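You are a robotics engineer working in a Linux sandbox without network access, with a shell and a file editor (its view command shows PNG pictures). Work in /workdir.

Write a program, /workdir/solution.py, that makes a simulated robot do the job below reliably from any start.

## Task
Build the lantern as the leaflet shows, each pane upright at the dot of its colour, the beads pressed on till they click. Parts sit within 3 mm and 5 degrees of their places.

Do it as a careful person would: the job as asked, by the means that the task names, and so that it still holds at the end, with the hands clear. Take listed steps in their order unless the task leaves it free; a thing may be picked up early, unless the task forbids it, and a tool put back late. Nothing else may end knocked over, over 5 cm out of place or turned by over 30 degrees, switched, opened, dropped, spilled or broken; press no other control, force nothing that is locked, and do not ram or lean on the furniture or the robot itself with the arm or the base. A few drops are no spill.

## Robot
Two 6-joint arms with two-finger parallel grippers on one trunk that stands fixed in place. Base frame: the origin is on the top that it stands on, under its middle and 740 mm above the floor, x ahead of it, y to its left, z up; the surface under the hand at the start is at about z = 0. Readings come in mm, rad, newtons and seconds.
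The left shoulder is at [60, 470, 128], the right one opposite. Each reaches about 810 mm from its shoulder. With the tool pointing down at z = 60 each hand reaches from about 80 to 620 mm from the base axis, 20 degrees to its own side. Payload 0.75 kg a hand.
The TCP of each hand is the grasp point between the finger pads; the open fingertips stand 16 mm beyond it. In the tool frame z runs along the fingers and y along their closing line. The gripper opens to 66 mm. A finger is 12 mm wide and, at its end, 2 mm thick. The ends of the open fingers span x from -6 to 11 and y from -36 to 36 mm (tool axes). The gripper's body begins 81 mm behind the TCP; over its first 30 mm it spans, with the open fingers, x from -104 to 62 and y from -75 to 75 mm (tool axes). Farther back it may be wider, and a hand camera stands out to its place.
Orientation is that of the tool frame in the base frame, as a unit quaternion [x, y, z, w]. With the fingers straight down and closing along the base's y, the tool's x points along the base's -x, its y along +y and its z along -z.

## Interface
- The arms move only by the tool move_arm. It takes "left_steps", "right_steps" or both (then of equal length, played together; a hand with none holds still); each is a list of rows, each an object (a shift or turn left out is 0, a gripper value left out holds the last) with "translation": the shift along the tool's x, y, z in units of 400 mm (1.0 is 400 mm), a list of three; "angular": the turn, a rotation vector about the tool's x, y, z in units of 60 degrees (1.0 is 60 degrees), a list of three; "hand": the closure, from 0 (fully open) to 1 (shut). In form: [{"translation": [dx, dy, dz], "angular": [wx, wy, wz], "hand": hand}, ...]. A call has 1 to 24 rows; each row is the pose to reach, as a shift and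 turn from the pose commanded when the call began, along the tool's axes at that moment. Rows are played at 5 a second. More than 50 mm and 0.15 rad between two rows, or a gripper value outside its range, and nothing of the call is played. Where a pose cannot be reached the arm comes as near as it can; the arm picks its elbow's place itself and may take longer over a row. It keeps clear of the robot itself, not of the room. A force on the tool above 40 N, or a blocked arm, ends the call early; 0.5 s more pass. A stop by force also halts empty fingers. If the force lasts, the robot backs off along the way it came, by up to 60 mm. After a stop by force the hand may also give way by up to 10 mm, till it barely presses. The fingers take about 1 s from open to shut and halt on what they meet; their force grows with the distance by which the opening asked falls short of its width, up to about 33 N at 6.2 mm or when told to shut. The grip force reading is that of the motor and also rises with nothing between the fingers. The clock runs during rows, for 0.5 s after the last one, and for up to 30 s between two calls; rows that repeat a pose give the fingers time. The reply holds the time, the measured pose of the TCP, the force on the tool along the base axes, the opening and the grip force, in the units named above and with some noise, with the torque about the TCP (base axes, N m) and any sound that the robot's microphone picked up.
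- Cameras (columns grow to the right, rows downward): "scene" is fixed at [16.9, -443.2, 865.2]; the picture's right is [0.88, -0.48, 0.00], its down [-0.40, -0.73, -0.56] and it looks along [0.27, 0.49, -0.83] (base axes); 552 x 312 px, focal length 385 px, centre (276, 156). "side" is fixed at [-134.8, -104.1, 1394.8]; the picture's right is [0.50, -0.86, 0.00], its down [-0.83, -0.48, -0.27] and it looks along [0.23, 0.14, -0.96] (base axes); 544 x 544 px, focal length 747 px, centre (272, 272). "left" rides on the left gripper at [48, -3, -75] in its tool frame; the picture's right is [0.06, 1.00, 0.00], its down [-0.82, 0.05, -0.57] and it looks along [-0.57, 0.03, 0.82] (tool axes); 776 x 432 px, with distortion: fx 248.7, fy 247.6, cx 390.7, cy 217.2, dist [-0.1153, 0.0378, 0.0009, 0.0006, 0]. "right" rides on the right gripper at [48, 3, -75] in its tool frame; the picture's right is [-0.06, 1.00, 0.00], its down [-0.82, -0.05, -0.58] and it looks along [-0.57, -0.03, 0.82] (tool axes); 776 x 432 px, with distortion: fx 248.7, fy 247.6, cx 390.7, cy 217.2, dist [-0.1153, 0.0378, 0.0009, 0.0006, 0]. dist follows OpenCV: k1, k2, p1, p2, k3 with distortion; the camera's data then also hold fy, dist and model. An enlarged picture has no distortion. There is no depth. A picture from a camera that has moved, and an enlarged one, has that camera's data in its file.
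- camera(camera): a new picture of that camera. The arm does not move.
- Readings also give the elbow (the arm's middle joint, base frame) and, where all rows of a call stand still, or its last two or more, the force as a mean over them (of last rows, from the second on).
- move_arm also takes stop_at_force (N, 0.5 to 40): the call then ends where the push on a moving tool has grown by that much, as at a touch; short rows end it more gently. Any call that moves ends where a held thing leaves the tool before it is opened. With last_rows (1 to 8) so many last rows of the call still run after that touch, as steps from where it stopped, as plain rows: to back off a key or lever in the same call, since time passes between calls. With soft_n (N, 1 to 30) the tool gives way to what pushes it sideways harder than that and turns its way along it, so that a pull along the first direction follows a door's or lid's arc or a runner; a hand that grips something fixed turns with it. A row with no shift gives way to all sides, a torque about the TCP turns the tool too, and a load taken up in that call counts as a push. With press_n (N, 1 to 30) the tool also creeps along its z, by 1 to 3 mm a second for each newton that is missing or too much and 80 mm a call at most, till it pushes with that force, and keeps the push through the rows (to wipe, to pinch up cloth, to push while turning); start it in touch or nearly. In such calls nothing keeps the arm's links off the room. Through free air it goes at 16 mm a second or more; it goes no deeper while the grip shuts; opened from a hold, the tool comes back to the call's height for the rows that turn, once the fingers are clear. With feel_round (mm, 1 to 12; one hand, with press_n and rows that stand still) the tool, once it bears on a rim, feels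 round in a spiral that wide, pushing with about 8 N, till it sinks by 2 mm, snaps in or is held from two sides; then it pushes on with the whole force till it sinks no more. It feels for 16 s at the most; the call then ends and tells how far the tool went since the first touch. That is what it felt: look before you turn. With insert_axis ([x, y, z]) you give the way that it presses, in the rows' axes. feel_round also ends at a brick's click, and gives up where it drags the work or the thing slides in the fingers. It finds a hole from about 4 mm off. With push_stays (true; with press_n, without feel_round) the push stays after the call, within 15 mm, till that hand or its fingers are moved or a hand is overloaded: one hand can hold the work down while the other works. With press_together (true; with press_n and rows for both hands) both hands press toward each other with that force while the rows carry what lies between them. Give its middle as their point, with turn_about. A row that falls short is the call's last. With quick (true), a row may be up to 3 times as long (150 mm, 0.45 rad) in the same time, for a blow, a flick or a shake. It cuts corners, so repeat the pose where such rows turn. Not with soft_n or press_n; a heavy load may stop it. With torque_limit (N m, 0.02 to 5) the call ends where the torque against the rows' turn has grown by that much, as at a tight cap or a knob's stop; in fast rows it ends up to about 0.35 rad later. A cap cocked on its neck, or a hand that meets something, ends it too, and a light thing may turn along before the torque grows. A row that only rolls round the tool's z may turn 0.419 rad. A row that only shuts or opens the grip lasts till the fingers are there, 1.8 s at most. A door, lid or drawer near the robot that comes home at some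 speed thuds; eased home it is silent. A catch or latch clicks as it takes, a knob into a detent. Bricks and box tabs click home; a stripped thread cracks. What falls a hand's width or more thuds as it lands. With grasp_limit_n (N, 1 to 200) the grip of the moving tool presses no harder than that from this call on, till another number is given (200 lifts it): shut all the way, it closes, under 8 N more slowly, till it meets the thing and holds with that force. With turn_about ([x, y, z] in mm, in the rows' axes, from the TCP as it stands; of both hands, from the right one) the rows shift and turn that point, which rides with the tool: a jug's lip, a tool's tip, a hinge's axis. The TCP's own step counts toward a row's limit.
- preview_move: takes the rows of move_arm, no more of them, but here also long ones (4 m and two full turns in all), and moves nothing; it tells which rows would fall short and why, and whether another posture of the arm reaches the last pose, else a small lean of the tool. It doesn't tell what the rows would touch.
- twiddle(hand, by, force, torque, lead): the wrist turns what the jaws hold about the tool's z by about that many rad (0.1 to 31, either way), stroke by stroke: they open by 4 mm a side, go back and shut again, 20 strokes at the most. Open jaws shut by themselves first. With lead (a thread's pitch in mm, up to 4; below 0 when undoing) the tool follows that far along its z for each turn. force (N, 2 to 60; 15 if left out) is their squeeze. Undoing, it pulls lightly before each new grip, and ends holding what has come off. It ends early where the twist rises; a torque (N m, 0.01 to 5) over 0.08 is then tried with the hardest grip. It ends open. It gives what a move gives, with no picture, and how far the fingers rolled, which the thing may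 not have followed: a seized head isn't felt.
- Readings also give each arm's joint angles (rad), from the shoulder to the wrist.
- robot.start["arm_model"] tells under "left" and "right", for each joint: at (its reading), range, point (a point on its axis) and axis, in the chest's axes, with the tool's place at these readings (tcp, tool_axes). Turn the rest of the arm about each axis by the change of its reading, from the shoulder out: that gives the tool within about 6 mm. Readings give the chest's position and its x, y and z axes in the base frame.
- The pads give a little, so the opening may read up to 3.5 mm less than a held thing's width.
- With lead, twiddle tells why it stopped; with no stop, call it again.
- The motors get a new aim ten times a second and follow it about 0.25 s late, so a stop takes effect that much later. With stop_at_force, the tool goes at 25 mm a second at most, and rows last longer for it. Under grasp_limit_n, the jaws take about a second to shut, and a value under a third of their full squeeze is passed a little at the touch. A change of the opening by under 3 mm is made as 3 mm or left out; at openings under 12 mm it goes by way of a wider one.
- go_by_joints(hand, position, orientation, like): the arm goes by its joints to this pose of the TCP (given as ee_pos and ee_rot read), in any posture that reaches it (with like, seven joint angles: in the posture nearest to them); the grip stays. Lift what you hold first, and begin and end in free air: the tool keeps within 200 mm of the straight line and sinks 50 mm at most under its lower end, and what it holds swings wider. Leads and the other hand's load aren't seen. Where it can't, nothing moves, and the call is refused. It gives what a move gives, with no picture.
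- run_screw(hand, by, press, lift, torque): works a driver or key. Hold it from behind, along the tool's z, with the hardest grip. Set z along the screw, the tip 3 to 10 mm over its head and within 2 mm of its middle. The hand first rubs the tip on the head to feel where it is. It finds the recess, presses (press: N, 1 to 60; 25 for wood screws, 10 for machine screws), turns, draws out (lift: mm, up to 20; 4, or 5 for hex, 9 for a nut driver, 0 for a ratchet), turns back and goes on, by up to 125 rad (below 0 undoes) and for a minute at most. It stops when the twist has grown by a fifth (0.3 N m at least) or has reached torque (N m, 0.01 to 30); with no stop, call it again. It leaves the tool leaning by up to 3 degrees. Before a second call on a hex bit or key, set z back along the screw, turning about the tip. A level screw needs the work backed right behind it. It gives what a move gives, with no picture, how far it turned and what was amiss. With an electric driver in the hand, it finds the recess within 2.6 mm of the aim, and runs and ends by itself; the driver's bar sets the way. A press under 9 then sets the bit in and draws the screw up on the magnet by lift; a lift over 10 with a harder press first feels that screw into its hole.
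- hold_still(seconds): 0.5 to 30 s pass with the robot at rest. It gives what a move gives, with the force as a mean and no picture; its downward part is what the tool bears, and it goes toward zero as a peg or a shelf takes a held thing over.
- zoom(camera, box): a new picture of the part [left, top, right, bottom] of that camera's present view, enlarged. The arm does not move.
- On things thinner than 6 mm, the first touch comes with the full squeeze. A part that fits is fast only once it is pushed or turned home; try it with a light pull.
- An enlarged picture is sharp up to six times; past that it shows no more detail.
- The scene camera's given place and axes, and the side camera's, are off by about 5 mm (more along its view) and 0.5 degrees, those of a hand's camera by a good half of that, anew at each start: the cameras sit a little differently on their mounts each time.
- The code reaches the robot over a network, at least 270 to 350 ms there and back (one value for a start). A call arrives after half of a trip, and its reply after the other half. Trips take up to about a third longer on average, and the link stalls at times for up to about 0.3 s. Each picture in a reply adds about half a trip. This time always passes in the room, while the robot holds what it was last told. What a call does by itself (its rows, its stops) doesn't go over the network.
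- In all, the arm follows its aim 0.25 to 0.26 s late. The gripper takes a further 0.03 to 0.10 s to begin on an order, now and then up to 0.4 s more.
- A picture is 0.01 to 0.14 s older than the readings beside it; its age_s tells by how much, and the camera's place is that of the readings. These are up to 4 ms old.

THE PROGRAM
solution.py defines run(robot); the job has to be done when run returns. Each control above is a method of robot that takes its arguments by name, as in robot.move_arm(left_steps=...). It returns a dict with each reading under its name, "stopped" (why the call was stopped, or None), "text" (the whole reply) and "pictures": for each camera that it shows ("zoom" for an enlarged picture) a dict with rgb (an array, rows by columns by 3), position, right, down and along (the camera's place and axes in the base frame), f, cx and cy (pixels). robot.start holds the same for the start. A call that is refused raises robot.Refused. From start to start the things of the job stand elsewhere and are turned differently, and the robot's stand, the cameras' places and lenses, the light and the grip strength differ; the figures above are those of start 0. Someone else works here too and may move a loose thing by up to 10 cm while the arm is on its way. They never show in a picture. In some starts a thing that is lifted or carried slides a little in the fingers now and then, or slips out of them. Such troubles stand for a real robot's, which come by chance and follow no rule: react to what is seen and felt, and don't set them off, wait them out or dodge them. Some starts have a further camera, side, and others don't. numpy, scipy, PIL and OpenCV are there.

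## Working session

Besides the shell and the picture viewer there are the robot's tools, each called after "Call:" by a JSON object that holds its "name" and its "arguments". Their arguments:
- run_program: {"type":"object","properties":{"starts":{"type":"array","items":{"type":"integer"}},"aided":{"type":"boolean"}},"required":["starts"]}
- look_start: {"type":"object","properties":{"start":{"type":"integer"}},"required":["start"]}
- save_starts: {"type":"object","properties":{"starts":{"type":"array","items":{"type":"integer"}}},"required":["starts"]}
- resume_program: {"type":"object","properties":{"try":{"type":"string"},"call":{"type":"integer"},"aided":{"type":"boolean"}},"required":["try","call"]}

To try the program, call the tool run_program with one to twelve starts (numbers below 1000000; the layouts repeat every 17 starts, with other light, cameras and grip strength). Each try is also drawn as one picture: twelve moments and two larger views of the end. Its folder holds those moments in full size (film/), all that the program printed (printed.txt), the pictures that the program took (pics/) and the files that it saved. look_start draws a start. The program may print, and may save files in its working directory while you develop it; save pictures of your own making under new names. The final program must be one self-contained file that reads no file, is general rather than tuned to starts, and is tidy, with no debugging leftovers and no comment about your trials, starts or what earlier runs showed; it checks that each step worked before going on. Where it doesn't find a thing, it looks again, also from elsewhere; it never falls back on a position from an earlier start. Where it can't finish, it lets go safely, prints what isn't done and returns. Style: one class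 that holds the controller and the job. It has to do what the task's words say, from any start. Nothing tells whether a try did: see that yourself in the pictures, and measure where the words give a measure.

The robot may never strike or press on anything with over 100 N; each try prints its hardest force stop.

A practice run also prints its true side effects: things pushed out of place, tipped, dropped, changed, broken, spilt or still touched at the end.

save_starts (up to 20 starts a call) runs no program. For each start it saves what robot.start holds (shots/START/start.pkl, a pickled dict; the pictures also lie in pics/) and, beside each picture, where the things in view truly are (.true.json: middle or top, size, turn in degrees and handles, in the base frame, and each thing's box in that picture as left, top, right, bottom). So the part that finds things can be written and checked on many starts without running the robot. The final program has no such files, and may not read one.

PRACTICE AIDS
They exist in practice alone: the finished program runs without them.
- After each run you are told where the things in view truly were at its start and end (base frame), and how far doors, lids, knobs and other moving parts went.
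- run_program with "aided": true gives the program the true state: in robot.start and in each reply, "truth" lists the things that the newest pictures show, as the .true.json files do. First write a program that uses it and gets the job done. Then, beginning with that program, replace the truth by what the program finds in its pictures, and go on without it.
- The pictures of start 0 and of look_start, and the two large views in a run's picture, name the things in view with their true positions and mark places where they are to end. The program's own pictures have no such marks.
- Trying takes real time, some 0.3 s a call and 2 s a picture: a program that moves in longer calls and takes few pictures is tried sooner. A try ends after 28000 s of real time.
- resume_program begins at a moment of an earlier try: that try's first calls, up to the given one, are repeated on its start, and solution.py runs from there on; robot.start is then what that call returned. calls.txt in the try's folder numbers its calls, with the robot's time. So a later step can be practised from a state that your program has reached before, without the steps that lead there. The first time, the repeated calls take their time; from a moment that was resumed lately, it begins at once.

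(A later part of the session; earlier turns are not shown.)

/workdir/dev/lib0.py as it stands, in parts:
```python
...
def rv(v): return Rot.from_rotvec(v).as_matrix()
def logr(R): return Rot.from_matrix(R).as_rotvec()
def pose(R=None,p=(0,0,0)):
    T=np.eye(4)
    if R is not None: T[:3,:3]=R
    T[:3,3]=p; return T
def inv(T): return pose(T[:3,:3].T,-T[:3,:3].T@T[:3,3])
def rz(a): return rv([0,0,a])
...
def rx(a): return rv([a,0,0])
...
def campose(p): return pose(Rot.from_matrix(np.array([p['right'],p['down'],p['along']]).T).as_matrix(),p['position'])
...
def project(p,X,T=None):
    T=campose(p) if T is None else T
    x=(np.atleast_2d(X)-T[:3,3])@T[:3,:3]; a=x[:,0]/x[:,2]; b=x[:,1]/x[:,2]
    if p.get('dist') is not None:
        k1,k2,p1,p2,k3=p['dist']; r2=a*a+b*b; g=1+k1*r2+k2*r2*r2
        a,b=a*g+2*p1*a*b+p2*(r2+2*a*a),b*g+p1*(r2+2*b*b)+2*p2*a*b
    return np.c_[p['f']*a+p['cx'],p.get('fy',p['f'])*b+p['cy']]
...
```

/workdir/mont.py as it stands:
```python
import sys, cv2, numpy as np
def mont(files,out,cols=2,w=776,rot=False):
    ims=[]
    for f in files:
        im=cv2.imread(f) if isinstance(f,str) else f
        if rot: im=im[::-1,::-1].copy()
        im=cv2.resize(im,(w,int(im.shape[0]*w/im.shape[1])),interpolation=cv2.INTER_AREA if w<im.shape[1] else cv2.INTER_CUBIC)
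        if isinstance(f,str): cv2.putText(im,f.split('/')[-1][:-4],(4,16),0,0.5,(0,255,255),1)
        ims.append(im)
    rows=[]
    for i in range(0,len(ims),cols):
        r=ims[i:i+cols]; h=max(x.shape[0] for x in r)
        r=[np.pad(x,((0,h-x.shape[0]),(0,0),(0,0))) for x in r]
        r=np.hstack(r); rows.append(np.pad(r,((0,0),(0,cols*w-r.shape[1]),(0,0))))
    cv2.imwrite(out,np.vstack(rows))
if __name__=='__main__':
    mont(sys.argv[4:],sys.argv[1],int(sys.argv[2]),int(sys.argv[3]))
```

View /workdir/m1.png

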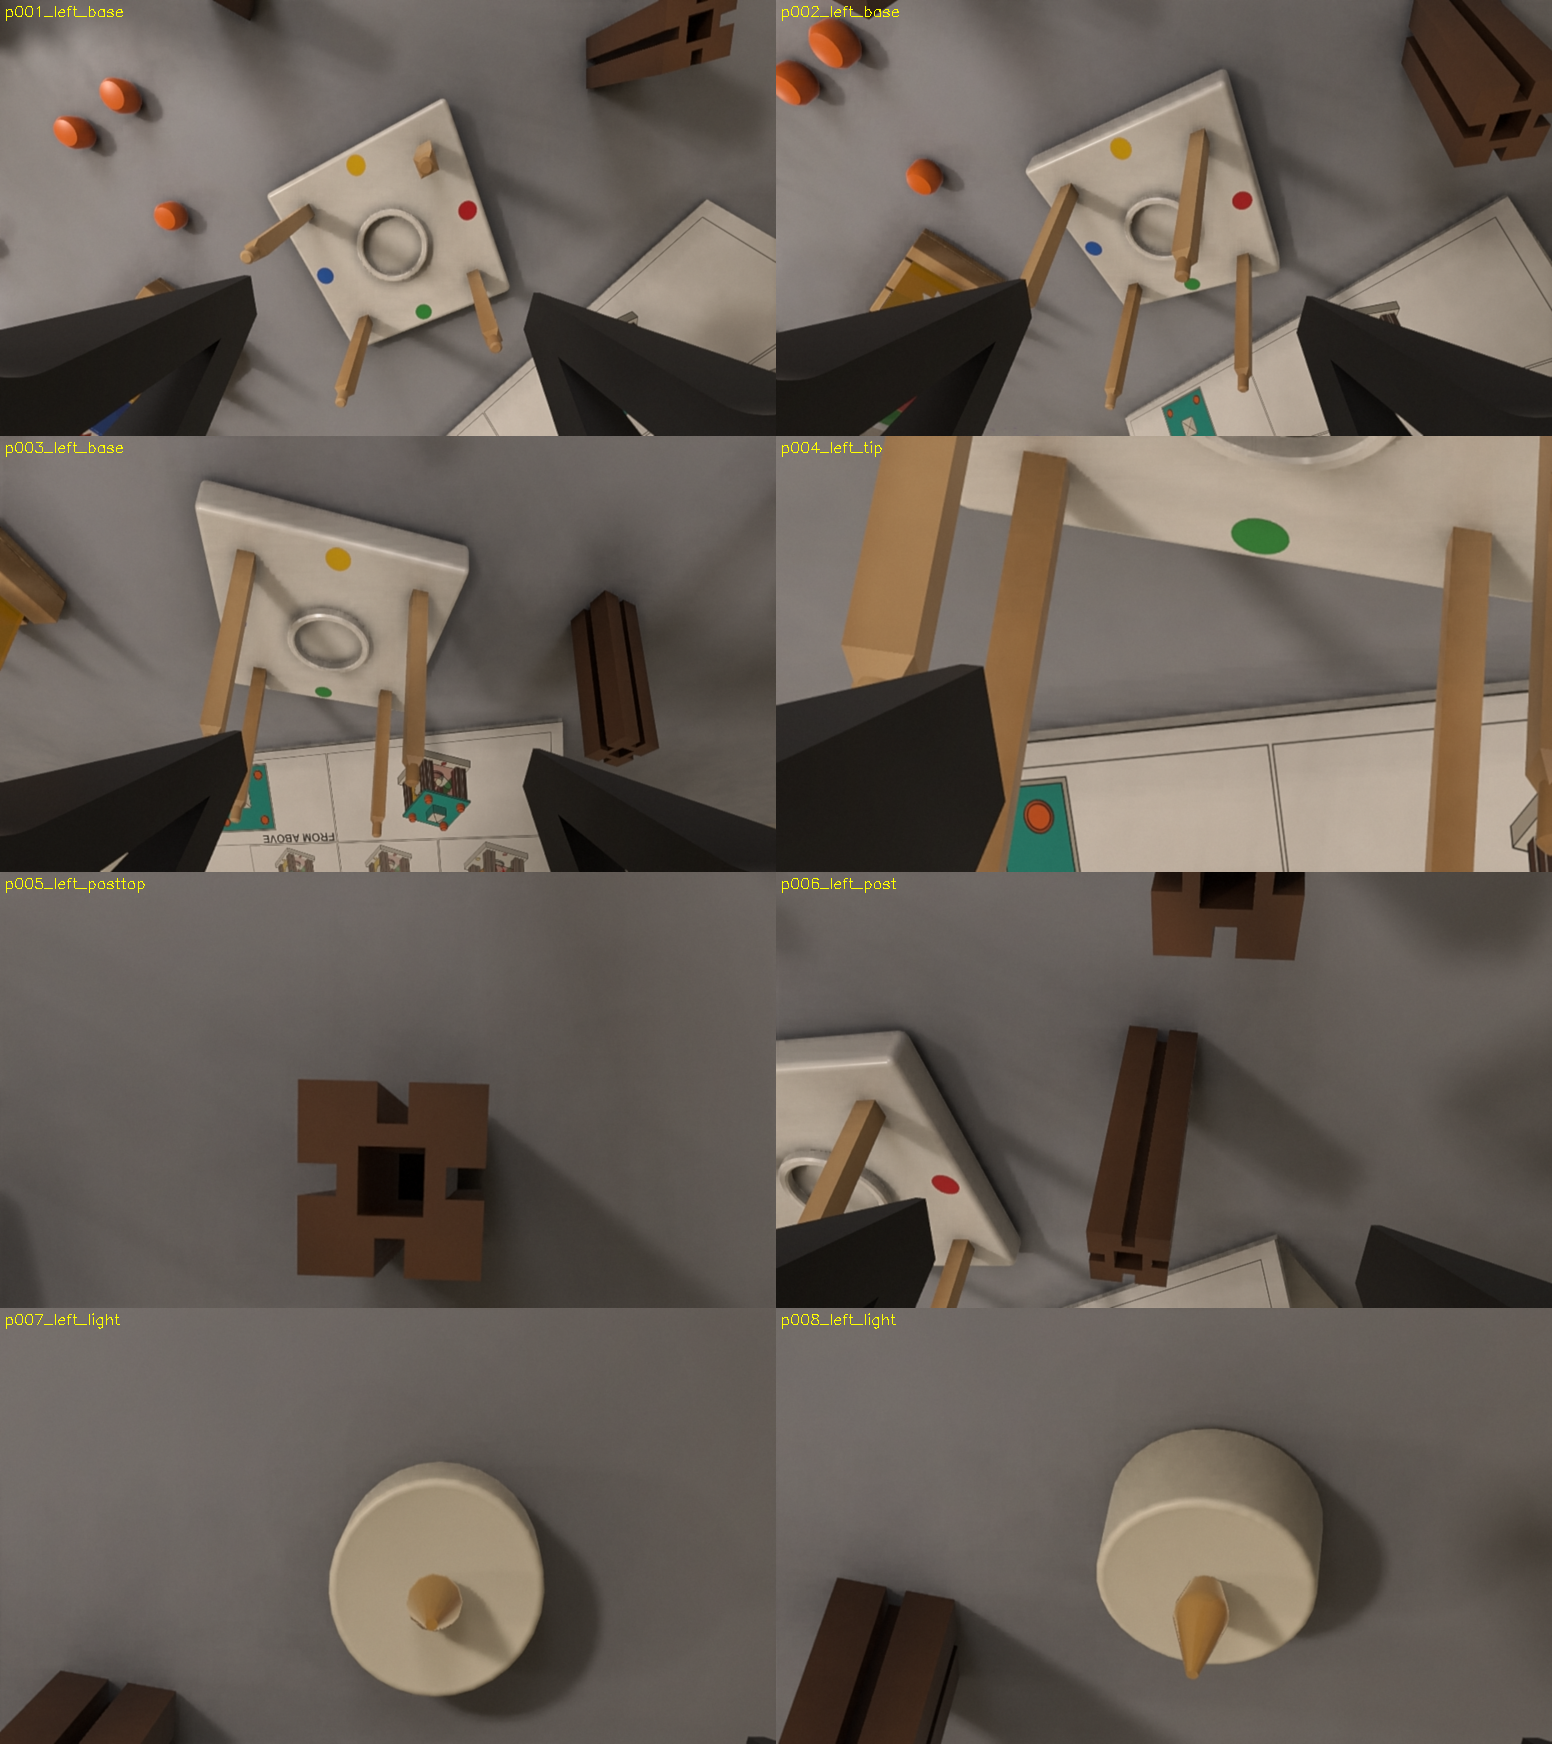

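View /workdir/m2.png

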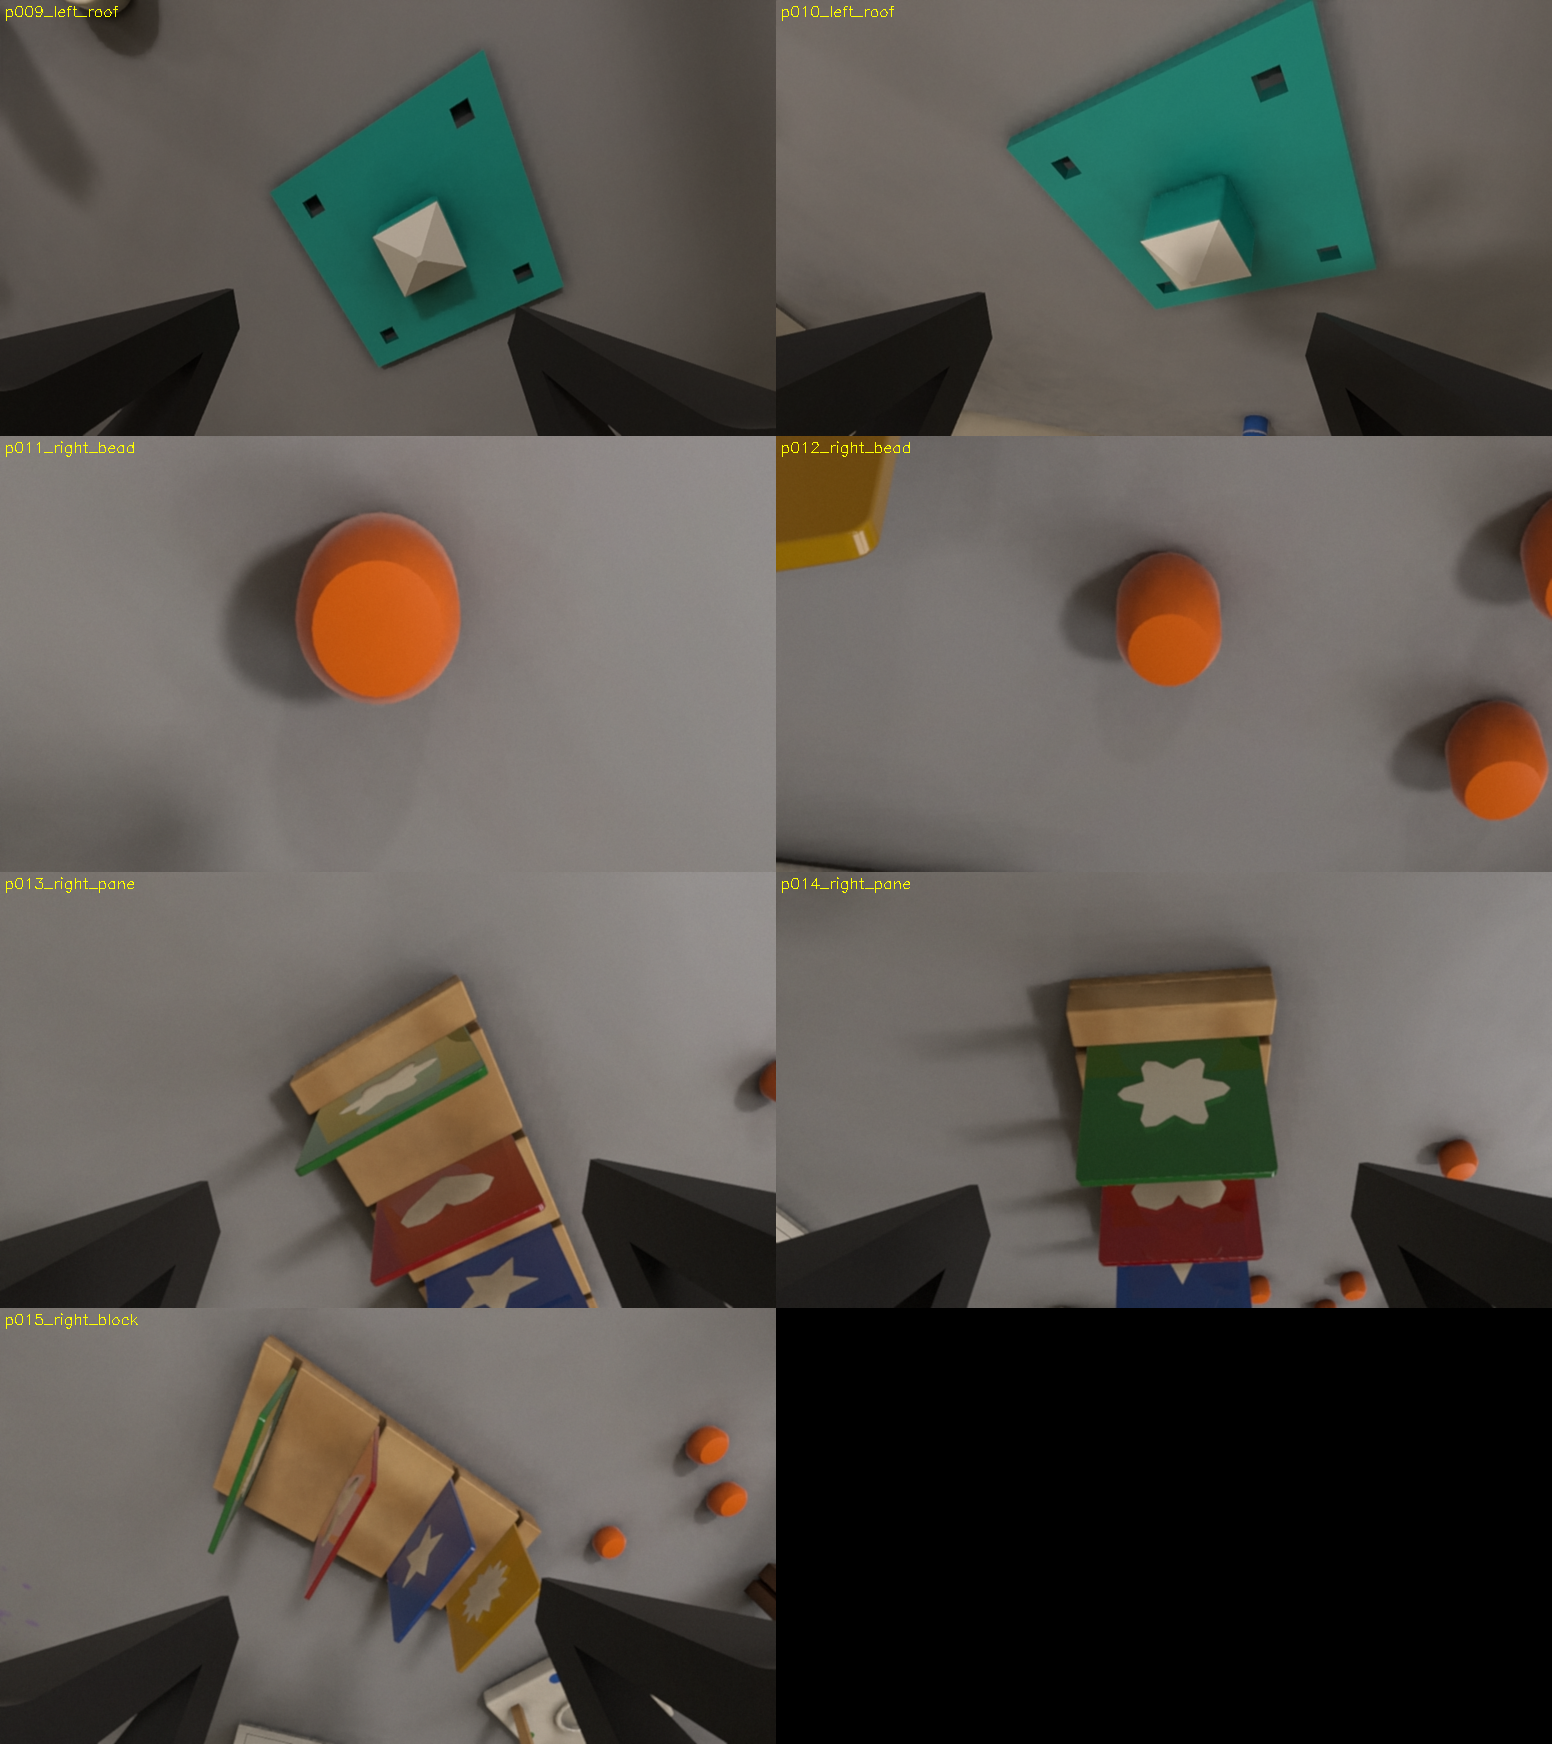

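View /workdir/m3.png

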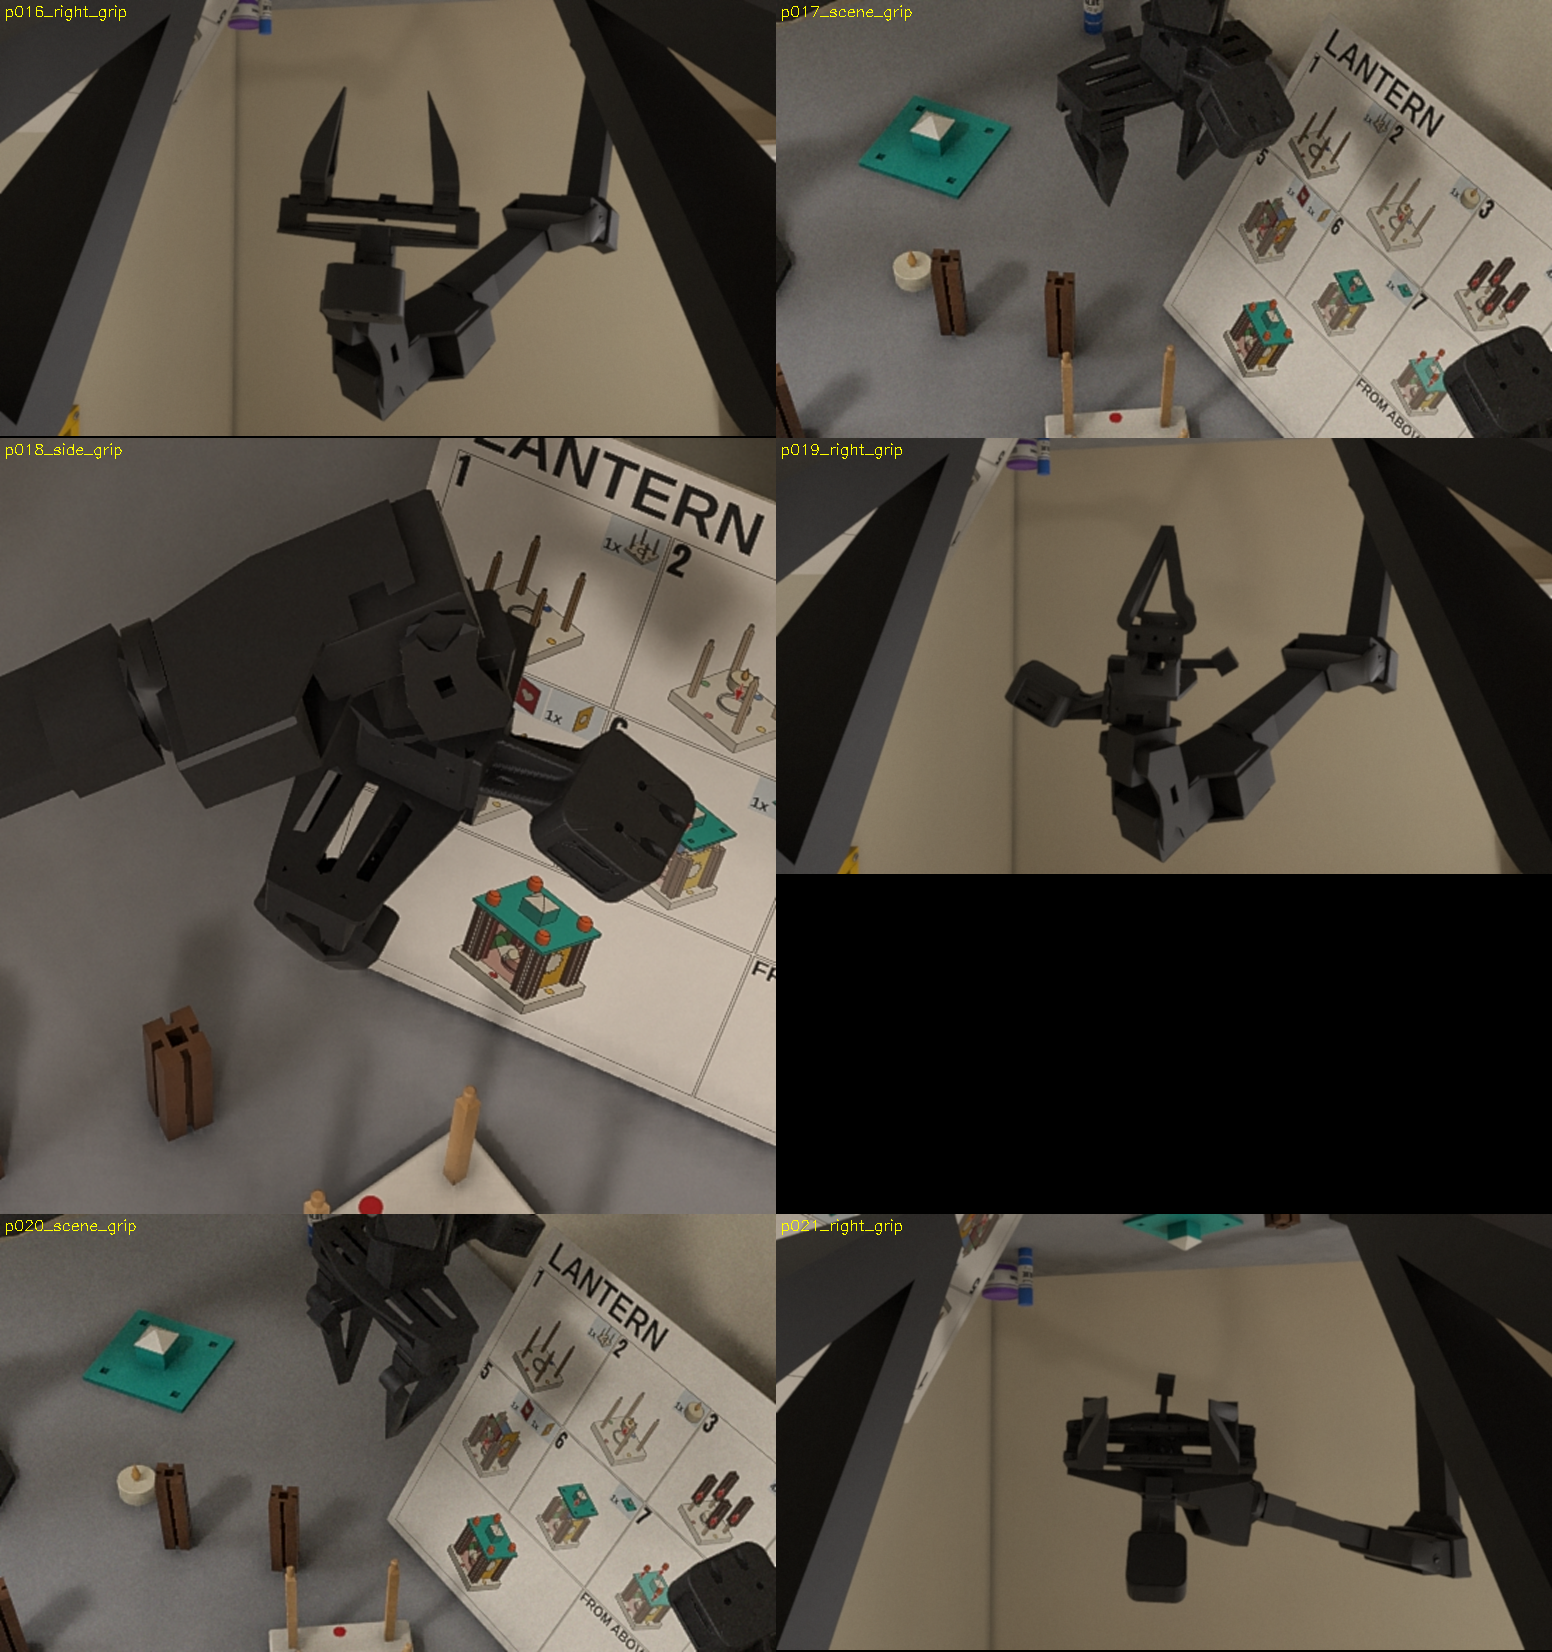

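```bash
cd /workdir; cat > dev/meas1.py <<'E'
import sys; sys.path.insert(0,'/workdir/dev')
from lib0 import *
import json
from scipy.optimize import least_squares
P='runs/004_start0/'
log=pickle.load(open(P+'log.pkl','rb'))
pics={e['name'][:4]:e for e in log if e['kind']=='pic'}
for k,e in pics.items(): print(k,e['p']['f'],e['p']['cx'],e['p']['cy'])
for k in pics:
    for t in pics[k]['truth'] or []:
        if t['name']=='leaflet': print(t); break
print(pics['p001']['truth'])
def crop(k,box,s):
    im=cv2.imread(P+pics[k]['name'])[box[1]:box[3],box[0]:box[2]]
    return cv2.resize(im,None,fx=s,fy=s,interpolation=cv2.INTER_CUBIC)
im=cv2.imread('runs/002_start0/pics/009_zoom.png'); print(im.shape, open('runs/002_start0/pics/009_zoom.json').read())
a=cv2.resize(im[120:220,40:140],None,fx=6,fy=6,interpolation=cv2.INTER_CUBIC)
b=crop('p002',[310,320,410,420],6)
c=crop('p012',[0,40,150,140],6)
cv2.imwrite('m1.png',np.hstack([a,b,c]))
E
python3 dev/meas1.py
```

```text
p001 406.7 395.8 369.1
p002 403.7 393.7 371.9
p003 419.4 390.9 391.3
p004 1418.0 713.0 556.8
p005 1323.8 403.9 708.9
p006 640.6 378.1 473.8
p007 1102.4 374.8 637.0
p008 1090.6 377.8 635.4
p009 408.6 379.2 383.0
p010 477.5 379.2 402.4
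p011 1402.8 370.5 763.2
p012 1405.0 376.8 755.7
p013 573.7 392.1 436.9
p014 571.7 385.6 440.1
p015 469.6 379.5 392.3
p016 520.1 367.1 53.7
p017 858.9 228.1 347.8
p018 2149.9 153.9 717.9
p019 520.6 369.7 55.1
p020 858.9 228.1 347.8
p021 609.3 368.9 111.9
{'name': 'leaflet', 'centre': [564.0, 2.0, 133.0], 'size': [420.0, 193.0, 265.0], 'yaw': -85.0, 'tilt': 0, 'foot_top_z': [0.0, 265.0]}
{'name': 'leaflet', 'centre': [564.0, 2.0, 133.0], 'size': [420.0, 193.0, 265.0], 'yaw': -85.0, 'tilt': 0, 'foot_top_z': [0.0, 265.0]}
{'name': 'leaflet', 'centre': [564.0, 2.0, 133.0], 'size': [420.0, 193.0, 265.0], 'yaw': -85.0, 'tilt': 0, 'foot_top_z': [0.0, 265.0]}
{'name': 'leaflet', 'centre': [564.0, 2.0, 133.0], 'size': [420.0, 193.0, 265.0], 'yaw': -85.0, 'tilt': 0, 'foot_top_z': [0.0, 265.0]}
{'name': 'leaflet', 'centre': [564.0, 2.0, 133.0], 'size': [420.0, 193.0, 265.0], 'yaw': -85.0, 'tilt': 0, 'foot_top_z': [0.0, 265.0]}
{'name': 'leaflet', 'centre': [564.0, 2.0, 133.0], 'size': [420.0, 193.0, 265.0], 'yaw': -85.0, 'tilt': 0, 'foot_top_z': [0.0, 265.0]}
[{'name': 'lantern base', 'centre': [320.0, 52.0, 62.0], 'size': [124.0, 124.0, 124.0], 'yaw': 156.0, 'tilt': 0, 'foot_top_z': [0.0, 124.0]}, {'name': 'battery tea light', 'centre': [261.0, 355.0, 18.0], 'size': [38.0, 38.0, 36.0], 'yaw': 102.0, 'tilt': 0, 'foot_top_z': [0.0, 36.0]}, {'name': 'grooved post', 'centre': [165.0, 96.0, 45.0], 'size': [24.0, 24.0, 90.0], 'yaw': -75.0, 'tilt': 0, 'foot_top_z': [0.0, 90.0]}, {'name': 'grooved post', 'centre': [85.0, 229.0, 45.0], 'size': [24.0, 24.0, 90.0], 'yaw': 174.0, 'tilt': 0, 'foot_top_z': [0.0, 90.0]}, {'name': 'grooved post', 'centre': [268.0, 280.0, 45.0], 'size': [24.0, 24.0, 90.0], 'yaw': 59.0, 'tilt': 0, 'foot_top_z': [0.0, 90.0]}, {'name': 'grooved post', 'centre': [344.0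, 208.0, 45.0], 'size': [24.0, 24.0, 90.0], 'yaw': -125.0, 'tilt': 0, 'foot_top_z': [0.0, 90.0]}, {'name': 'lantern pane', 'centre': [238.0, -161.0, 51.0], 'size': [69.0, 3.0, 89.0], 'yaw': -5.0, 'tilt': 2, 'foot_top_z': [6.0, 95.0]}, {'name': 'lantern pane', 'centre': [228.0, -263.0, 51.0], 'size': [69.0, 3.0, 89.0], 'yaw': -5.0, 'tilt': 2, 'foot_top_z': [6.0, 95.0]}, {'name': 'lantern pane', 'centre': [242.0, -114.0, 51.0], 'size': [69.0, 3.0, 89.0], 'yaw': -5.0, 'tilt': 2, 'foot_top_z': [6.0, 95.0]}, {'name': 'lantern pane', 'centre': [233.0, -214.0, 51.0], 'size': [69.0, 3.0, 89.0], 'yaw': -5.0, 'tilt': 2, 'foot_top_z': [6.0, 95.0]}, {'name': 'lantern roof', 'centre': [357.0, 515.0, 21.0], 'size': [118.0, 118.0, 42.0], 'yaw': 36.0, 'tilt': 0, 'foot_top_z': [0.0, 42.0]}, {'name': 'cap bead', 'centre': [140.0, 6.0, 9.0], 'size': [18.0, 18.0, 18.0], 'yaw': -158.0, 'tilt': 0, 'foot_top_z': [0.0, 18.0]}, {'name': 'cap bead', 'centre': [86.0, -159.0, 9.0], 'size': [18.0, 18.0, 18.0], 'yaw': -105.0, 'tilt': 0, 'foot_top_z': [0.0, 18.0]}, {'name': 'cap bead', 'centre': [124.0, -33.0, 9.0], 'size': [18.0, 18.0, 18.0], 'yaw': -102.0, 'tilt': 0, 'foot_top_z': [0.0, 18.0]}, {'name': 'cap bead', 'centre': [193.0, -39.0, 9.0], 'size': [18.0, 18.0, 18.0], 'yaw': -4.0, 'tilt': 0, 'foot_top_z': [0.0, 18.0]}, {'name': 'slotted block', 'centre': [235.0, -187.0, 11.0], 'size': [184.0, 80.0, 22.0], 'yaw': -95.0, 'tilt': 0, 'foot_top_z': [0.0, 22.0]}]
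(544, 544, 3) {"position": [-134.8, -104.1, 1394.8], "right": [0.5027, -0.8644, 0.0], "down": [-0.8322, -0.484, -0.2707], "along": [0.234, 0.1361, -0.9627], "f": 4065.4, "cx": -43.5, "cy": 500.5, "age_s": 0.119}
```

View /workdir/m1.png

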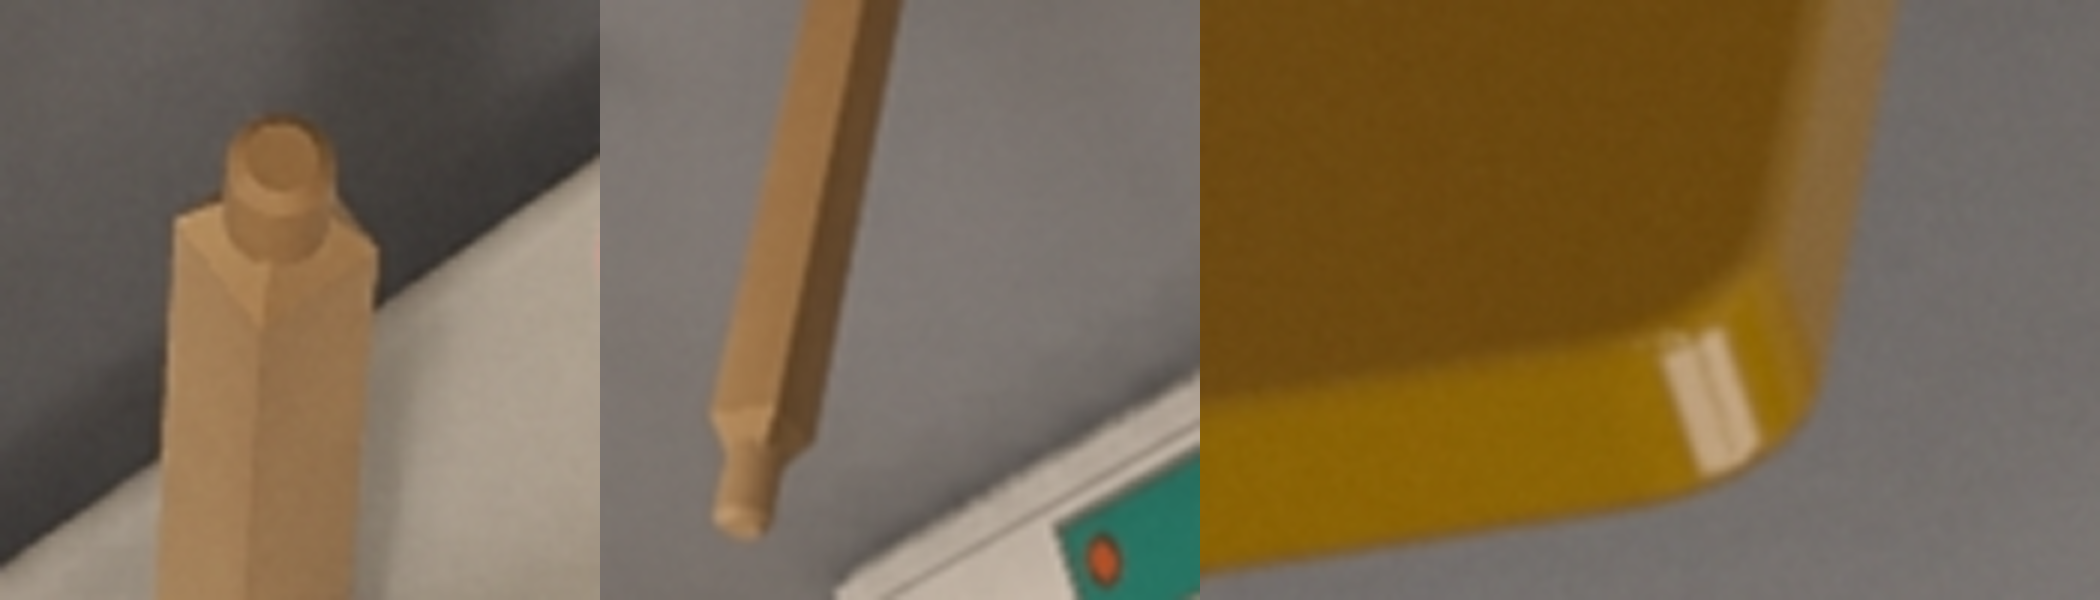

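```bash
cd /workdir; cat > dev/vis0.py <<'E'
from lib0 import *
from scipy.spatial import ConvexHull
from scipy.ndimage import gaussian_filter1d
def ring(r,z,n=32,c=(0,0)):
    a=np.arange(n)*2*np.pi/n; return np.c_[c[0]+r*np.cos(a),c[1]+r*np.sin(a),np.full(n,z,float)]
def rect(hx,hy,z,c=(0,0),r=0,n=4):
    if r==0: xy=np.array([[hx,hy],[-hx,hy],[-hx,-hy],[hx,-hy]],float)
    else:
        xy=np.vstack([np.c_[sx*(hx-r)+r*np.cos(a),sy*(hy-r)+r*np.sin(a)] for k,(sx,sy) in enumerate([(1,1),(-1,1),(-1,-1),(1,-1)]) for a in [np.linspace(k,k+1,n)*np.pi/2]])
    return np.c_[xy+c,np.full(len(xy),z,float)]
class Shape:
    def __init__(s): s.E=[]; s.S=[]
    def loft(s,rings,sharp_rings=(),sharp_sides=False,hole=False,solid=True,skip=(),T=None,tag=0):
        Rr=np.array(rings,float)
        if T is not None: Rr=Rr@T[:3,:3].T+T[:3,3]
        up=np.array([0,0,1.]) if T is None else T[:3,2]
        nx=np.roll(Rr,-1,1)
        N=np.cross(nx[1:]-Rr[:-1],Rr[1:]-nx[:-1]); N/=np.linalg.norm(N,axis=2,keepdims=True)
        if hole: N=-N
        n=Rr.shape[1]; caps=np.concatenate([np.tile(-up,(1,n,1)),N,np.tile(up,(1,n,1))])
        for i in range(len(Rr)):
            if i in skip: continue
            s.E.append(np.c_[Rr[i],nx[i],caps[i],caps[i+1],np.full(n,i in sharp_rings),np.full(n,tag)])
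        for i in range(len(Rr)-1):
            s.E.append(np.c_[Rr[i],Rr[i+1],N[i],np.roll(N[i],1,0),np.full(n,sharp_sides),np.full(n,tag)])
        if solid and not hole: s.solid(Rr[:,::max(1,n//12)].reshape(-1,3))
    def paint(s,R,n=(0,0,1),tag=0):
        k=len(R); s.E.append(np.c_[R,np.roll(R,-1,0),np.tile(n,(k,2)),np.ones(k),np.full(k,tag)])
    def solid(s,P):
        s.S.append((np.unique(ConvexHull(P).equations.round(6),axis=0),P))
    def box(s,lo,hi,R=np.eye(3)):
        s.solid(np.array([[x,y,z] for x in(lo[0],hi[0]) for y in(lo[1],hi[1]) for z in(lo[2],hi[2])],float)@R.T)
    def done(s):
        s.E=np.vstack(s.E) if s.E else np.zeros((0,14)); return s
    def hides(s,P,C):
        out=np.zeros(len(P),bool); D=C-P; L=np.linalg.norm(D,axis=1); D=D/L[:,None]
        for pl,_ in s.S:
            a=P@pl[:,:3].T+pl[:,3]+0.05; b=D@pl[:,:3].T; b=np.where(np.abs(b)<1e-9,1e-9,b); t=-a/b
            t0=np.where(b<0,t,0).max(1); t1=np.where(b>0,t,1e9).min(1)
            out|=np.maximum(t0,0)<np.minimum(t1,L)
        return out
CORN=[(1,1),(-1,1),(-1,-1),(1,-1)]
BASE=dict(h=14.,bev=2.,pitch=42.,rw=4.,rs=112.,dot=48.,dr=6.,ri=20.,ro=24.,rh=4.,tr=3.,tt=2.,tz=122.,half=62.,top=124.)
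def base_shape(h,bev,pitch,rw,rs,dot,dr,ri,ro,rh,tr,tt,tz,half,top):
    s=Shape()
    a=np.linspace(0,np.pi/2,4)
    s.loft([rect(half,half,0.01,r=bev+0.2)]+[rect(half-bev*(1-np.cos(t)),half-bev*(1-np.cos(t)),h-bev+bev*np.sin(t),r=bev*np.cos(t)+0.2) for t in a],skip=(0,),tag=0)
    for x,y in CORN:
        c=(x*pitch,y*pitch)
        s.loft([rect(rw,rw,h,c),rect(rw,rw,rs,c),rect(2.7,2.7,rs+4,c)],(0,1),True,skip=(2,),tag=1)
        s.loft([ring(tr,tz-1.5,16,c),ring(tr,tz,16,c),ring(tt,top,16,c)],(2,),skip=(0,),tag=2)
    for k in range(4): s.paint(ring(dr,h+0.1,24,(dot*np.cos(k*np.pi/2),dot*np.sin(k*np.pi/2))),tag=3)
    s.loft([ring(ro,h,48),ring(ro,h+rh,48)],skip=(0,),solid=False,tag=4)
    s.loft([ring(ri,h,48),ring(ri,h+rh,48)],hole=True,skip=(0,),tag=4)
    return s.done()
POST=dict(w=12.,L=90.,g=2.,gd=7.,b=4.3)
def post_shape(w,L,g,gd,b):
    s=Shape()
    q=np.array([[w,-w],[w,-g],[gd,-g],[gd,g],[w,g]]); xy=np.vstack([q@rz(k*np.pi/2)[:2,:2].T for k in range(4)])
    s.loft([np.c_[xy,np.zeros(20)],np.c_[xy,np.full(20,L)]],(0,1),True,solid=False)
    s.loft([rect(b,b,0),rect(b,b,L)],(0,1),True,hole=True)
    for k in range(4):
        R=rz(k*np.pi/2); s.box((b,g,0),(w,w,L),R); s.box((b,-w,0),(w,-g,L),R); s.box((b,-b,0),(gd,b,L),R)
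    return s.done()
ROOF=dict(w=59.,t=5.,pitch=42.,b=4.5,k=15.,kh=30.,top=42.,kt=2.)
def roof_shape(w,t,pitch,b,k,kh,top,kt):
    s=Shape(); s.loft([rect(w,w,0),rect(w,w,t)],(0,1),True)
    for x,y in CORN: s.loft([rect(b,b,0,(x*pitch,y*pitch)),rect(b,b,t,(x*pitch,y*pitch))],(1,),True,hole=True,skip=(0,))
    s.loft([rect(k,k,t),rect(k,k,kh),rect(kt,kt,top)],(1,2),True,skip=(0,))
    return s.done()
PANE=dict(w=34.5,H=89.,t=1.5,r=3.)
def pane_shape(w,H,t,r):
    s=Shape(); s.loft([rect(w,H/2,-t,r=r),rect(w,H/2,t,r=r)],(0,1),T=pose(rx(np.pi/2),(0,0,H/2))); return s.done()
BEAD=dict(r=9.,H=18.,rt=7.,ct=3.,rb=7.,cb=3.)
def bead_shape(r,H,rt,ct,rb,cb):
    s=Shape(); s.loft([ring(rb,0),ring(r,cb),ring(r,H-ct),ring(rt,H)],(3,)); return s.done()
LIGHT=dict(r=19.,H=18.,c=1.,fr=4.5,fz=24.,top=36.)
def light_shape(r,H,c,fr,fz,top):
    s=Shape(); s.loft([ring(r,0,48),ring(r,H-c,48),ring(r-c,H,48)],()); s.loft([ring(2.5,H,16),ring(fr,fz,16),ring(0.8,top,16)],skip=(0,)); return s.done()
def tf(T,P): return P@T[:3,:3].T+T[:3,3]
def samples(p,Tc,shape,To,others,gap=5):
    C=tf(inv(To),Tc[:3,3]); E=shape.E
    v=C-E[:,:3]; f1=(v*E[:,6:9]).sum(1)>0; f2=(v*E[:,9:12]).sum(1)>0
    idx=np.nonzero(np.where(E[:,12]>0,f1|f2,f1^f2))[0]
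    a=project(p,tf(To,E[idx,:3]),Tc); b=project(p,tf(To,E[idx,3:6]),Tc)
    ln=np.minimum(np.linalg.norm(a-b,axis=1),1500)/gap; cum=np.r_[0,np.cumsum(ln)]
    t=np.arange(0.5,cum[-1]); k=np.searchsorted(cum,t)-1; fr=(t-cum[k])/ln[k]; e=idx[k]
    X=E[e,:3]*(1-fr[:,None])+E[e,3:6]*fr[:,None]
    W=tf(To,X); u=project(p,W,Tc); h,w=p['rgb'].shape[:2]
    ok=(u[:,0]>4)&(u[:,0]<w-4)&(u[:,1]>4)&(u[:,1]<h-4)&(tf(inv(Tc),W)[:,2]>10)
    e,fr,W,u=e[ok],fr[ok],W[ok],u[ok]
    ok=np.ones(len(e),bool)
    for sh,T in [(shape,To)]+list(others):
        Ti=inv(T); ok&=~sh.hides(tf(Ti,W),tf(Ti,Tc[:3,3]))
    e,fr,W,u=e[ok],fr[ok],W[ok],u[ok]
    tg=(E[e,3:6]-E[e,:3])@To[:3,:3].T; tg/=np.linalg.norm(tg,axis=1)[:,None]
    d=project(p,W+0.1*tg,Tc)-u; d/=np.linalg.norm(d,axis=1)[:,None]+1e-12
    return e,fr,u,np.c_[-d[:,1],d[:,0]]
def search(img,u,n,R,K=3):
    s=np.arange(-R-3,R+3.01,0.5); t=np.c_[n[:,1],-n[:,0]]; prof=0
    for o in(-1.5,0,1.5):
        g=(u+o*t-0.5)[:,None,:]+s[None,:,None]*n[:,None,:]
        prof=prof+cv2.remap(img,g[...,0].astype(np.float32),g[...,1].astype(np.float32),cv2.INTER_LINEAR,borderMode=cv2.BORDER_REPLICATE)/3
    g=np.linalg.norm(gaussian_filter1d(prof,1.4,axis=1,order=1),axis=2)*2
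    m=g[:,1:-1]*((g[:,1:-1]>g[:,:-2])&(g[:,1:-1]>=g[:,2:])&(np.abs(s[1:-1])<=R))
    k=np.argsort(-m,axis=1)[:,:K]; st=np.take_along_axis(m,k,1)
    a,b,c=[np.take_along_axis(g,k+i,1) for i in range(3)]
    off=s[k+1]+0.5*np.clip(0.5*(a-c)/np.minimum(a-2*b+c,-1e-9),-.5,.5)
    return off,st
def pert(T,x,c=None):
    c=T[:3,3] if c is None else c
    R=rv(x[3:]); return pose(R,c-R@c+x[:3])@T
def shift_search(p,Tc,shape,To,others,R=50):
    e,fr,u,n=samples(p,Tc,shape,To,others,6)
    im=cv2.GaussianBlur(p['rgb'].astype(np.float32),(0,0),2.5)
    gx=cv2.Sobel(im,-1,1,0)/8; gy=cv2.Sobel(im,-1,0,1)/8
    best=(-1,)
    h,w=im.shape[:2]
    for dx in range(-R,R+1,3):
        for dy in range(-R,R+1,3):
            x=np.clip(u[:,0]+dx,0,w-1).astype(int); y=np.clip(u[:,1]+dy,0,h-1).astype(int)
            sc=np.minimum(np.linalg.norm(gx[y,x]*n[:,:1]+gy[y,x]*n[:,1:],axis=1),8).mean()
            if sc>best[0]: best=(sc,dx,dy)
    return Tc@pose(rv([best[2]/p['f'],-best[1]/p['f'],0]))
def fit_dims(views,make,dims,free,Rs=(12,8,5,3,2,2,2)):
    """views: list of [pic, Tc, To]; the object's pose in each is free."""
    dims=dict(dims)
    for it,R in enumerate(Rs):
        fr_=free if it>=2 else []
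        sh=make(**dims); var=[make(**dict(dims,**{k:dims[k]+0.01})) for k in fr_]
        rows=[]
        for i,(p,Tc,To) in enumerate(views):
            e,fr,u,n=samples(p,Tc,sh,To,[],3); off,st=search(p['rgb'].astype(np.float32),u,n,R)
            pt=lambda s:s.E[e,:3]*(1-fr[:,None])+s.E[e,3:6]*fr[:,None]
            Jm=np.zeros((len(e),6*len(views)+len(fr_)))
            for j in range(6):
                x=np.zeros(6); x[j]=1e-3 if j<3 else 1e-5
                Jm[:,6*i+j]=((project(p,tf(pert(To,x),pt(sh)),Tc)-u)*n).sum(1)/x[j]
            for j,v in enumerate(var): Jm[:,6*len(views)+j]=((project(p,tf(To,pt(v)),Tc)-u)*n).sum(1)/0.01
            rows.append((Jm,off,st))
        Jm,off,st=[np.vstack(x) for x in zip(*rows)]
        x=np.zeros(Jm.shape[1]); pri=np.r_[np.tile([1/10,1/10,1/10,1/.03,1/.03,1/.03],len(views)),np.ones(len(fr_))]**2
        for sc in np.geomspace(R,max(0.5,R/4),8):
            r=off-(Jm@x)[:,None]; w=np.minimum(st/6,1)*(st>1)*np.exp(-0.5*(r/sc)**2)
            k=w.argmax(1); w=w[np.arange(len(k)),k]; y=off[np.arange(len(k)),k]
            H=Jm.T@(Jm*w[:,None])+np.diag(pri); x=np.linalg.solve(H,Jm.T@(w*y))
        for i,v in enumerate(views): v[2]=pert(v[2],x[6*i:6*i+6])
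        for j,k in enumerate(fr_): dims[k]+=x[6*len(views)+j]
    sd=np.sqrt(np.diag(np.linalg.inv(H)))[6*len(views):]
    print('rms',np.sqrt((w*(y-Jm@x)**2).sum()/w.sum()).round(3),'w',w.mean().round(2),{k:(round(float(dims[k]),2),round(float(s),2)) for k,s in zip(free,sd)})
    return dims
def overlay(p,Tc,sh,To,others=(),s=2,im=None):
    e,fr,u,n=samples(p,Tc,sh,To,others,3)
    if im is None: im=cv2.resize(p['rgb'][...,::-1],None,fx=s,fy=s,interpolation=cv2.INTER_CUBIC)
    for x,y in u*s: im[int(y),int(x)]=(255,255,0)
    return im
def loadlog(P):
    log=pickle.load(open(P+'log.pkl','rb')); pics={}
    for e in log:
        if e['kind']=='pic': pics[int(e['name'][1:4])]=dict(e['p'],rgb=cv2.imread(P+e['name'])[...,::-1].copy(),e=e)
    return log,pics
E
cat > dev/meas2.py <<'E'
import sys; sys.path.insert(0,'/workdir/dev'); sys.path.insert(0,'/workdir')
from vis0 import *
import json
from mont import mont
log,pics=loadlog('runs/004_start0/')
def ld(n):
    p=json.load(open(n+'.json')); p['rgb']=cv2.imread(n+'.png')[...,::-1].copy(); return p
def job(ps,make,dims,free,Ts,R=60):
    V=[]
    for p,T in zip(ps,Ts):
        Tc=campose(p); T2=shift_search(p,Tc,make(**dims),T,[],R); V.append([p,Tc,Tc@inv(T2)@T])
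    d=fit_dims(V,make,dims,free)
    for (p,Tc,To),T in zip(V,Ts):
        E=T@inv(To); print('  cam err',(tf(E,Tc[:3,3])-Tc[:3,3]).round(1),np.degrees(logr(E[:3,:3])).round(2))
    return [overlay(p,Tc,make(**d),To) for p,Tc,To in V]
P=lambda x,y,a,z=0:pose(rz(np.radians(a)),(x,y,z))
ims=job([pics[1],pics[2],pics[3],ld('runs/002_start0/pics/009_zoom'),ld('runs/002_start0/pics/006_zoom')],base_shape,BASE,[k for k in BASE if k not in('half',)],[P(320,52,156)]*5)
mont(ims[1:],'m1.png',2,1000)
E
python3 dev/meas2.py
```

```text
rms 0.197 w 0.77 {'h': (18.09, 0.51), 'bev': (2.87, 0.18), 'pitch': (42.01, 0.04), 'rw': (4.02, 0.01), 'rs': (110.15, 0.5), 'dot': (52.52, 0.05), 'dr': (5.89, 0.02), 'ri': (19.54, 0.05), 'ro': (23.42, 0.05), 'rh': (4.7, 0.17), 'tr': (3.03, 0.05), 'tt': (1.99, 0.03), 'tz': (121.3, 0.52), 'top': (122.39, 0.51)}
  cam err [10.4  9.3  1.3] [0.28 5.42 2.08]
  cam err [ 8.2  7.4 -2.4] [-0.14  5.98  3.2 ]
  cam err [-5.2 13.1 -0.7] [0.35 2.18 6.43]
  cam err [ 1.6 -0.  -5.4] [ 0.4   0.16 -0.05]
  cam err [10.8  9.4  2.6] [-0.09  5.23  2.08]
```

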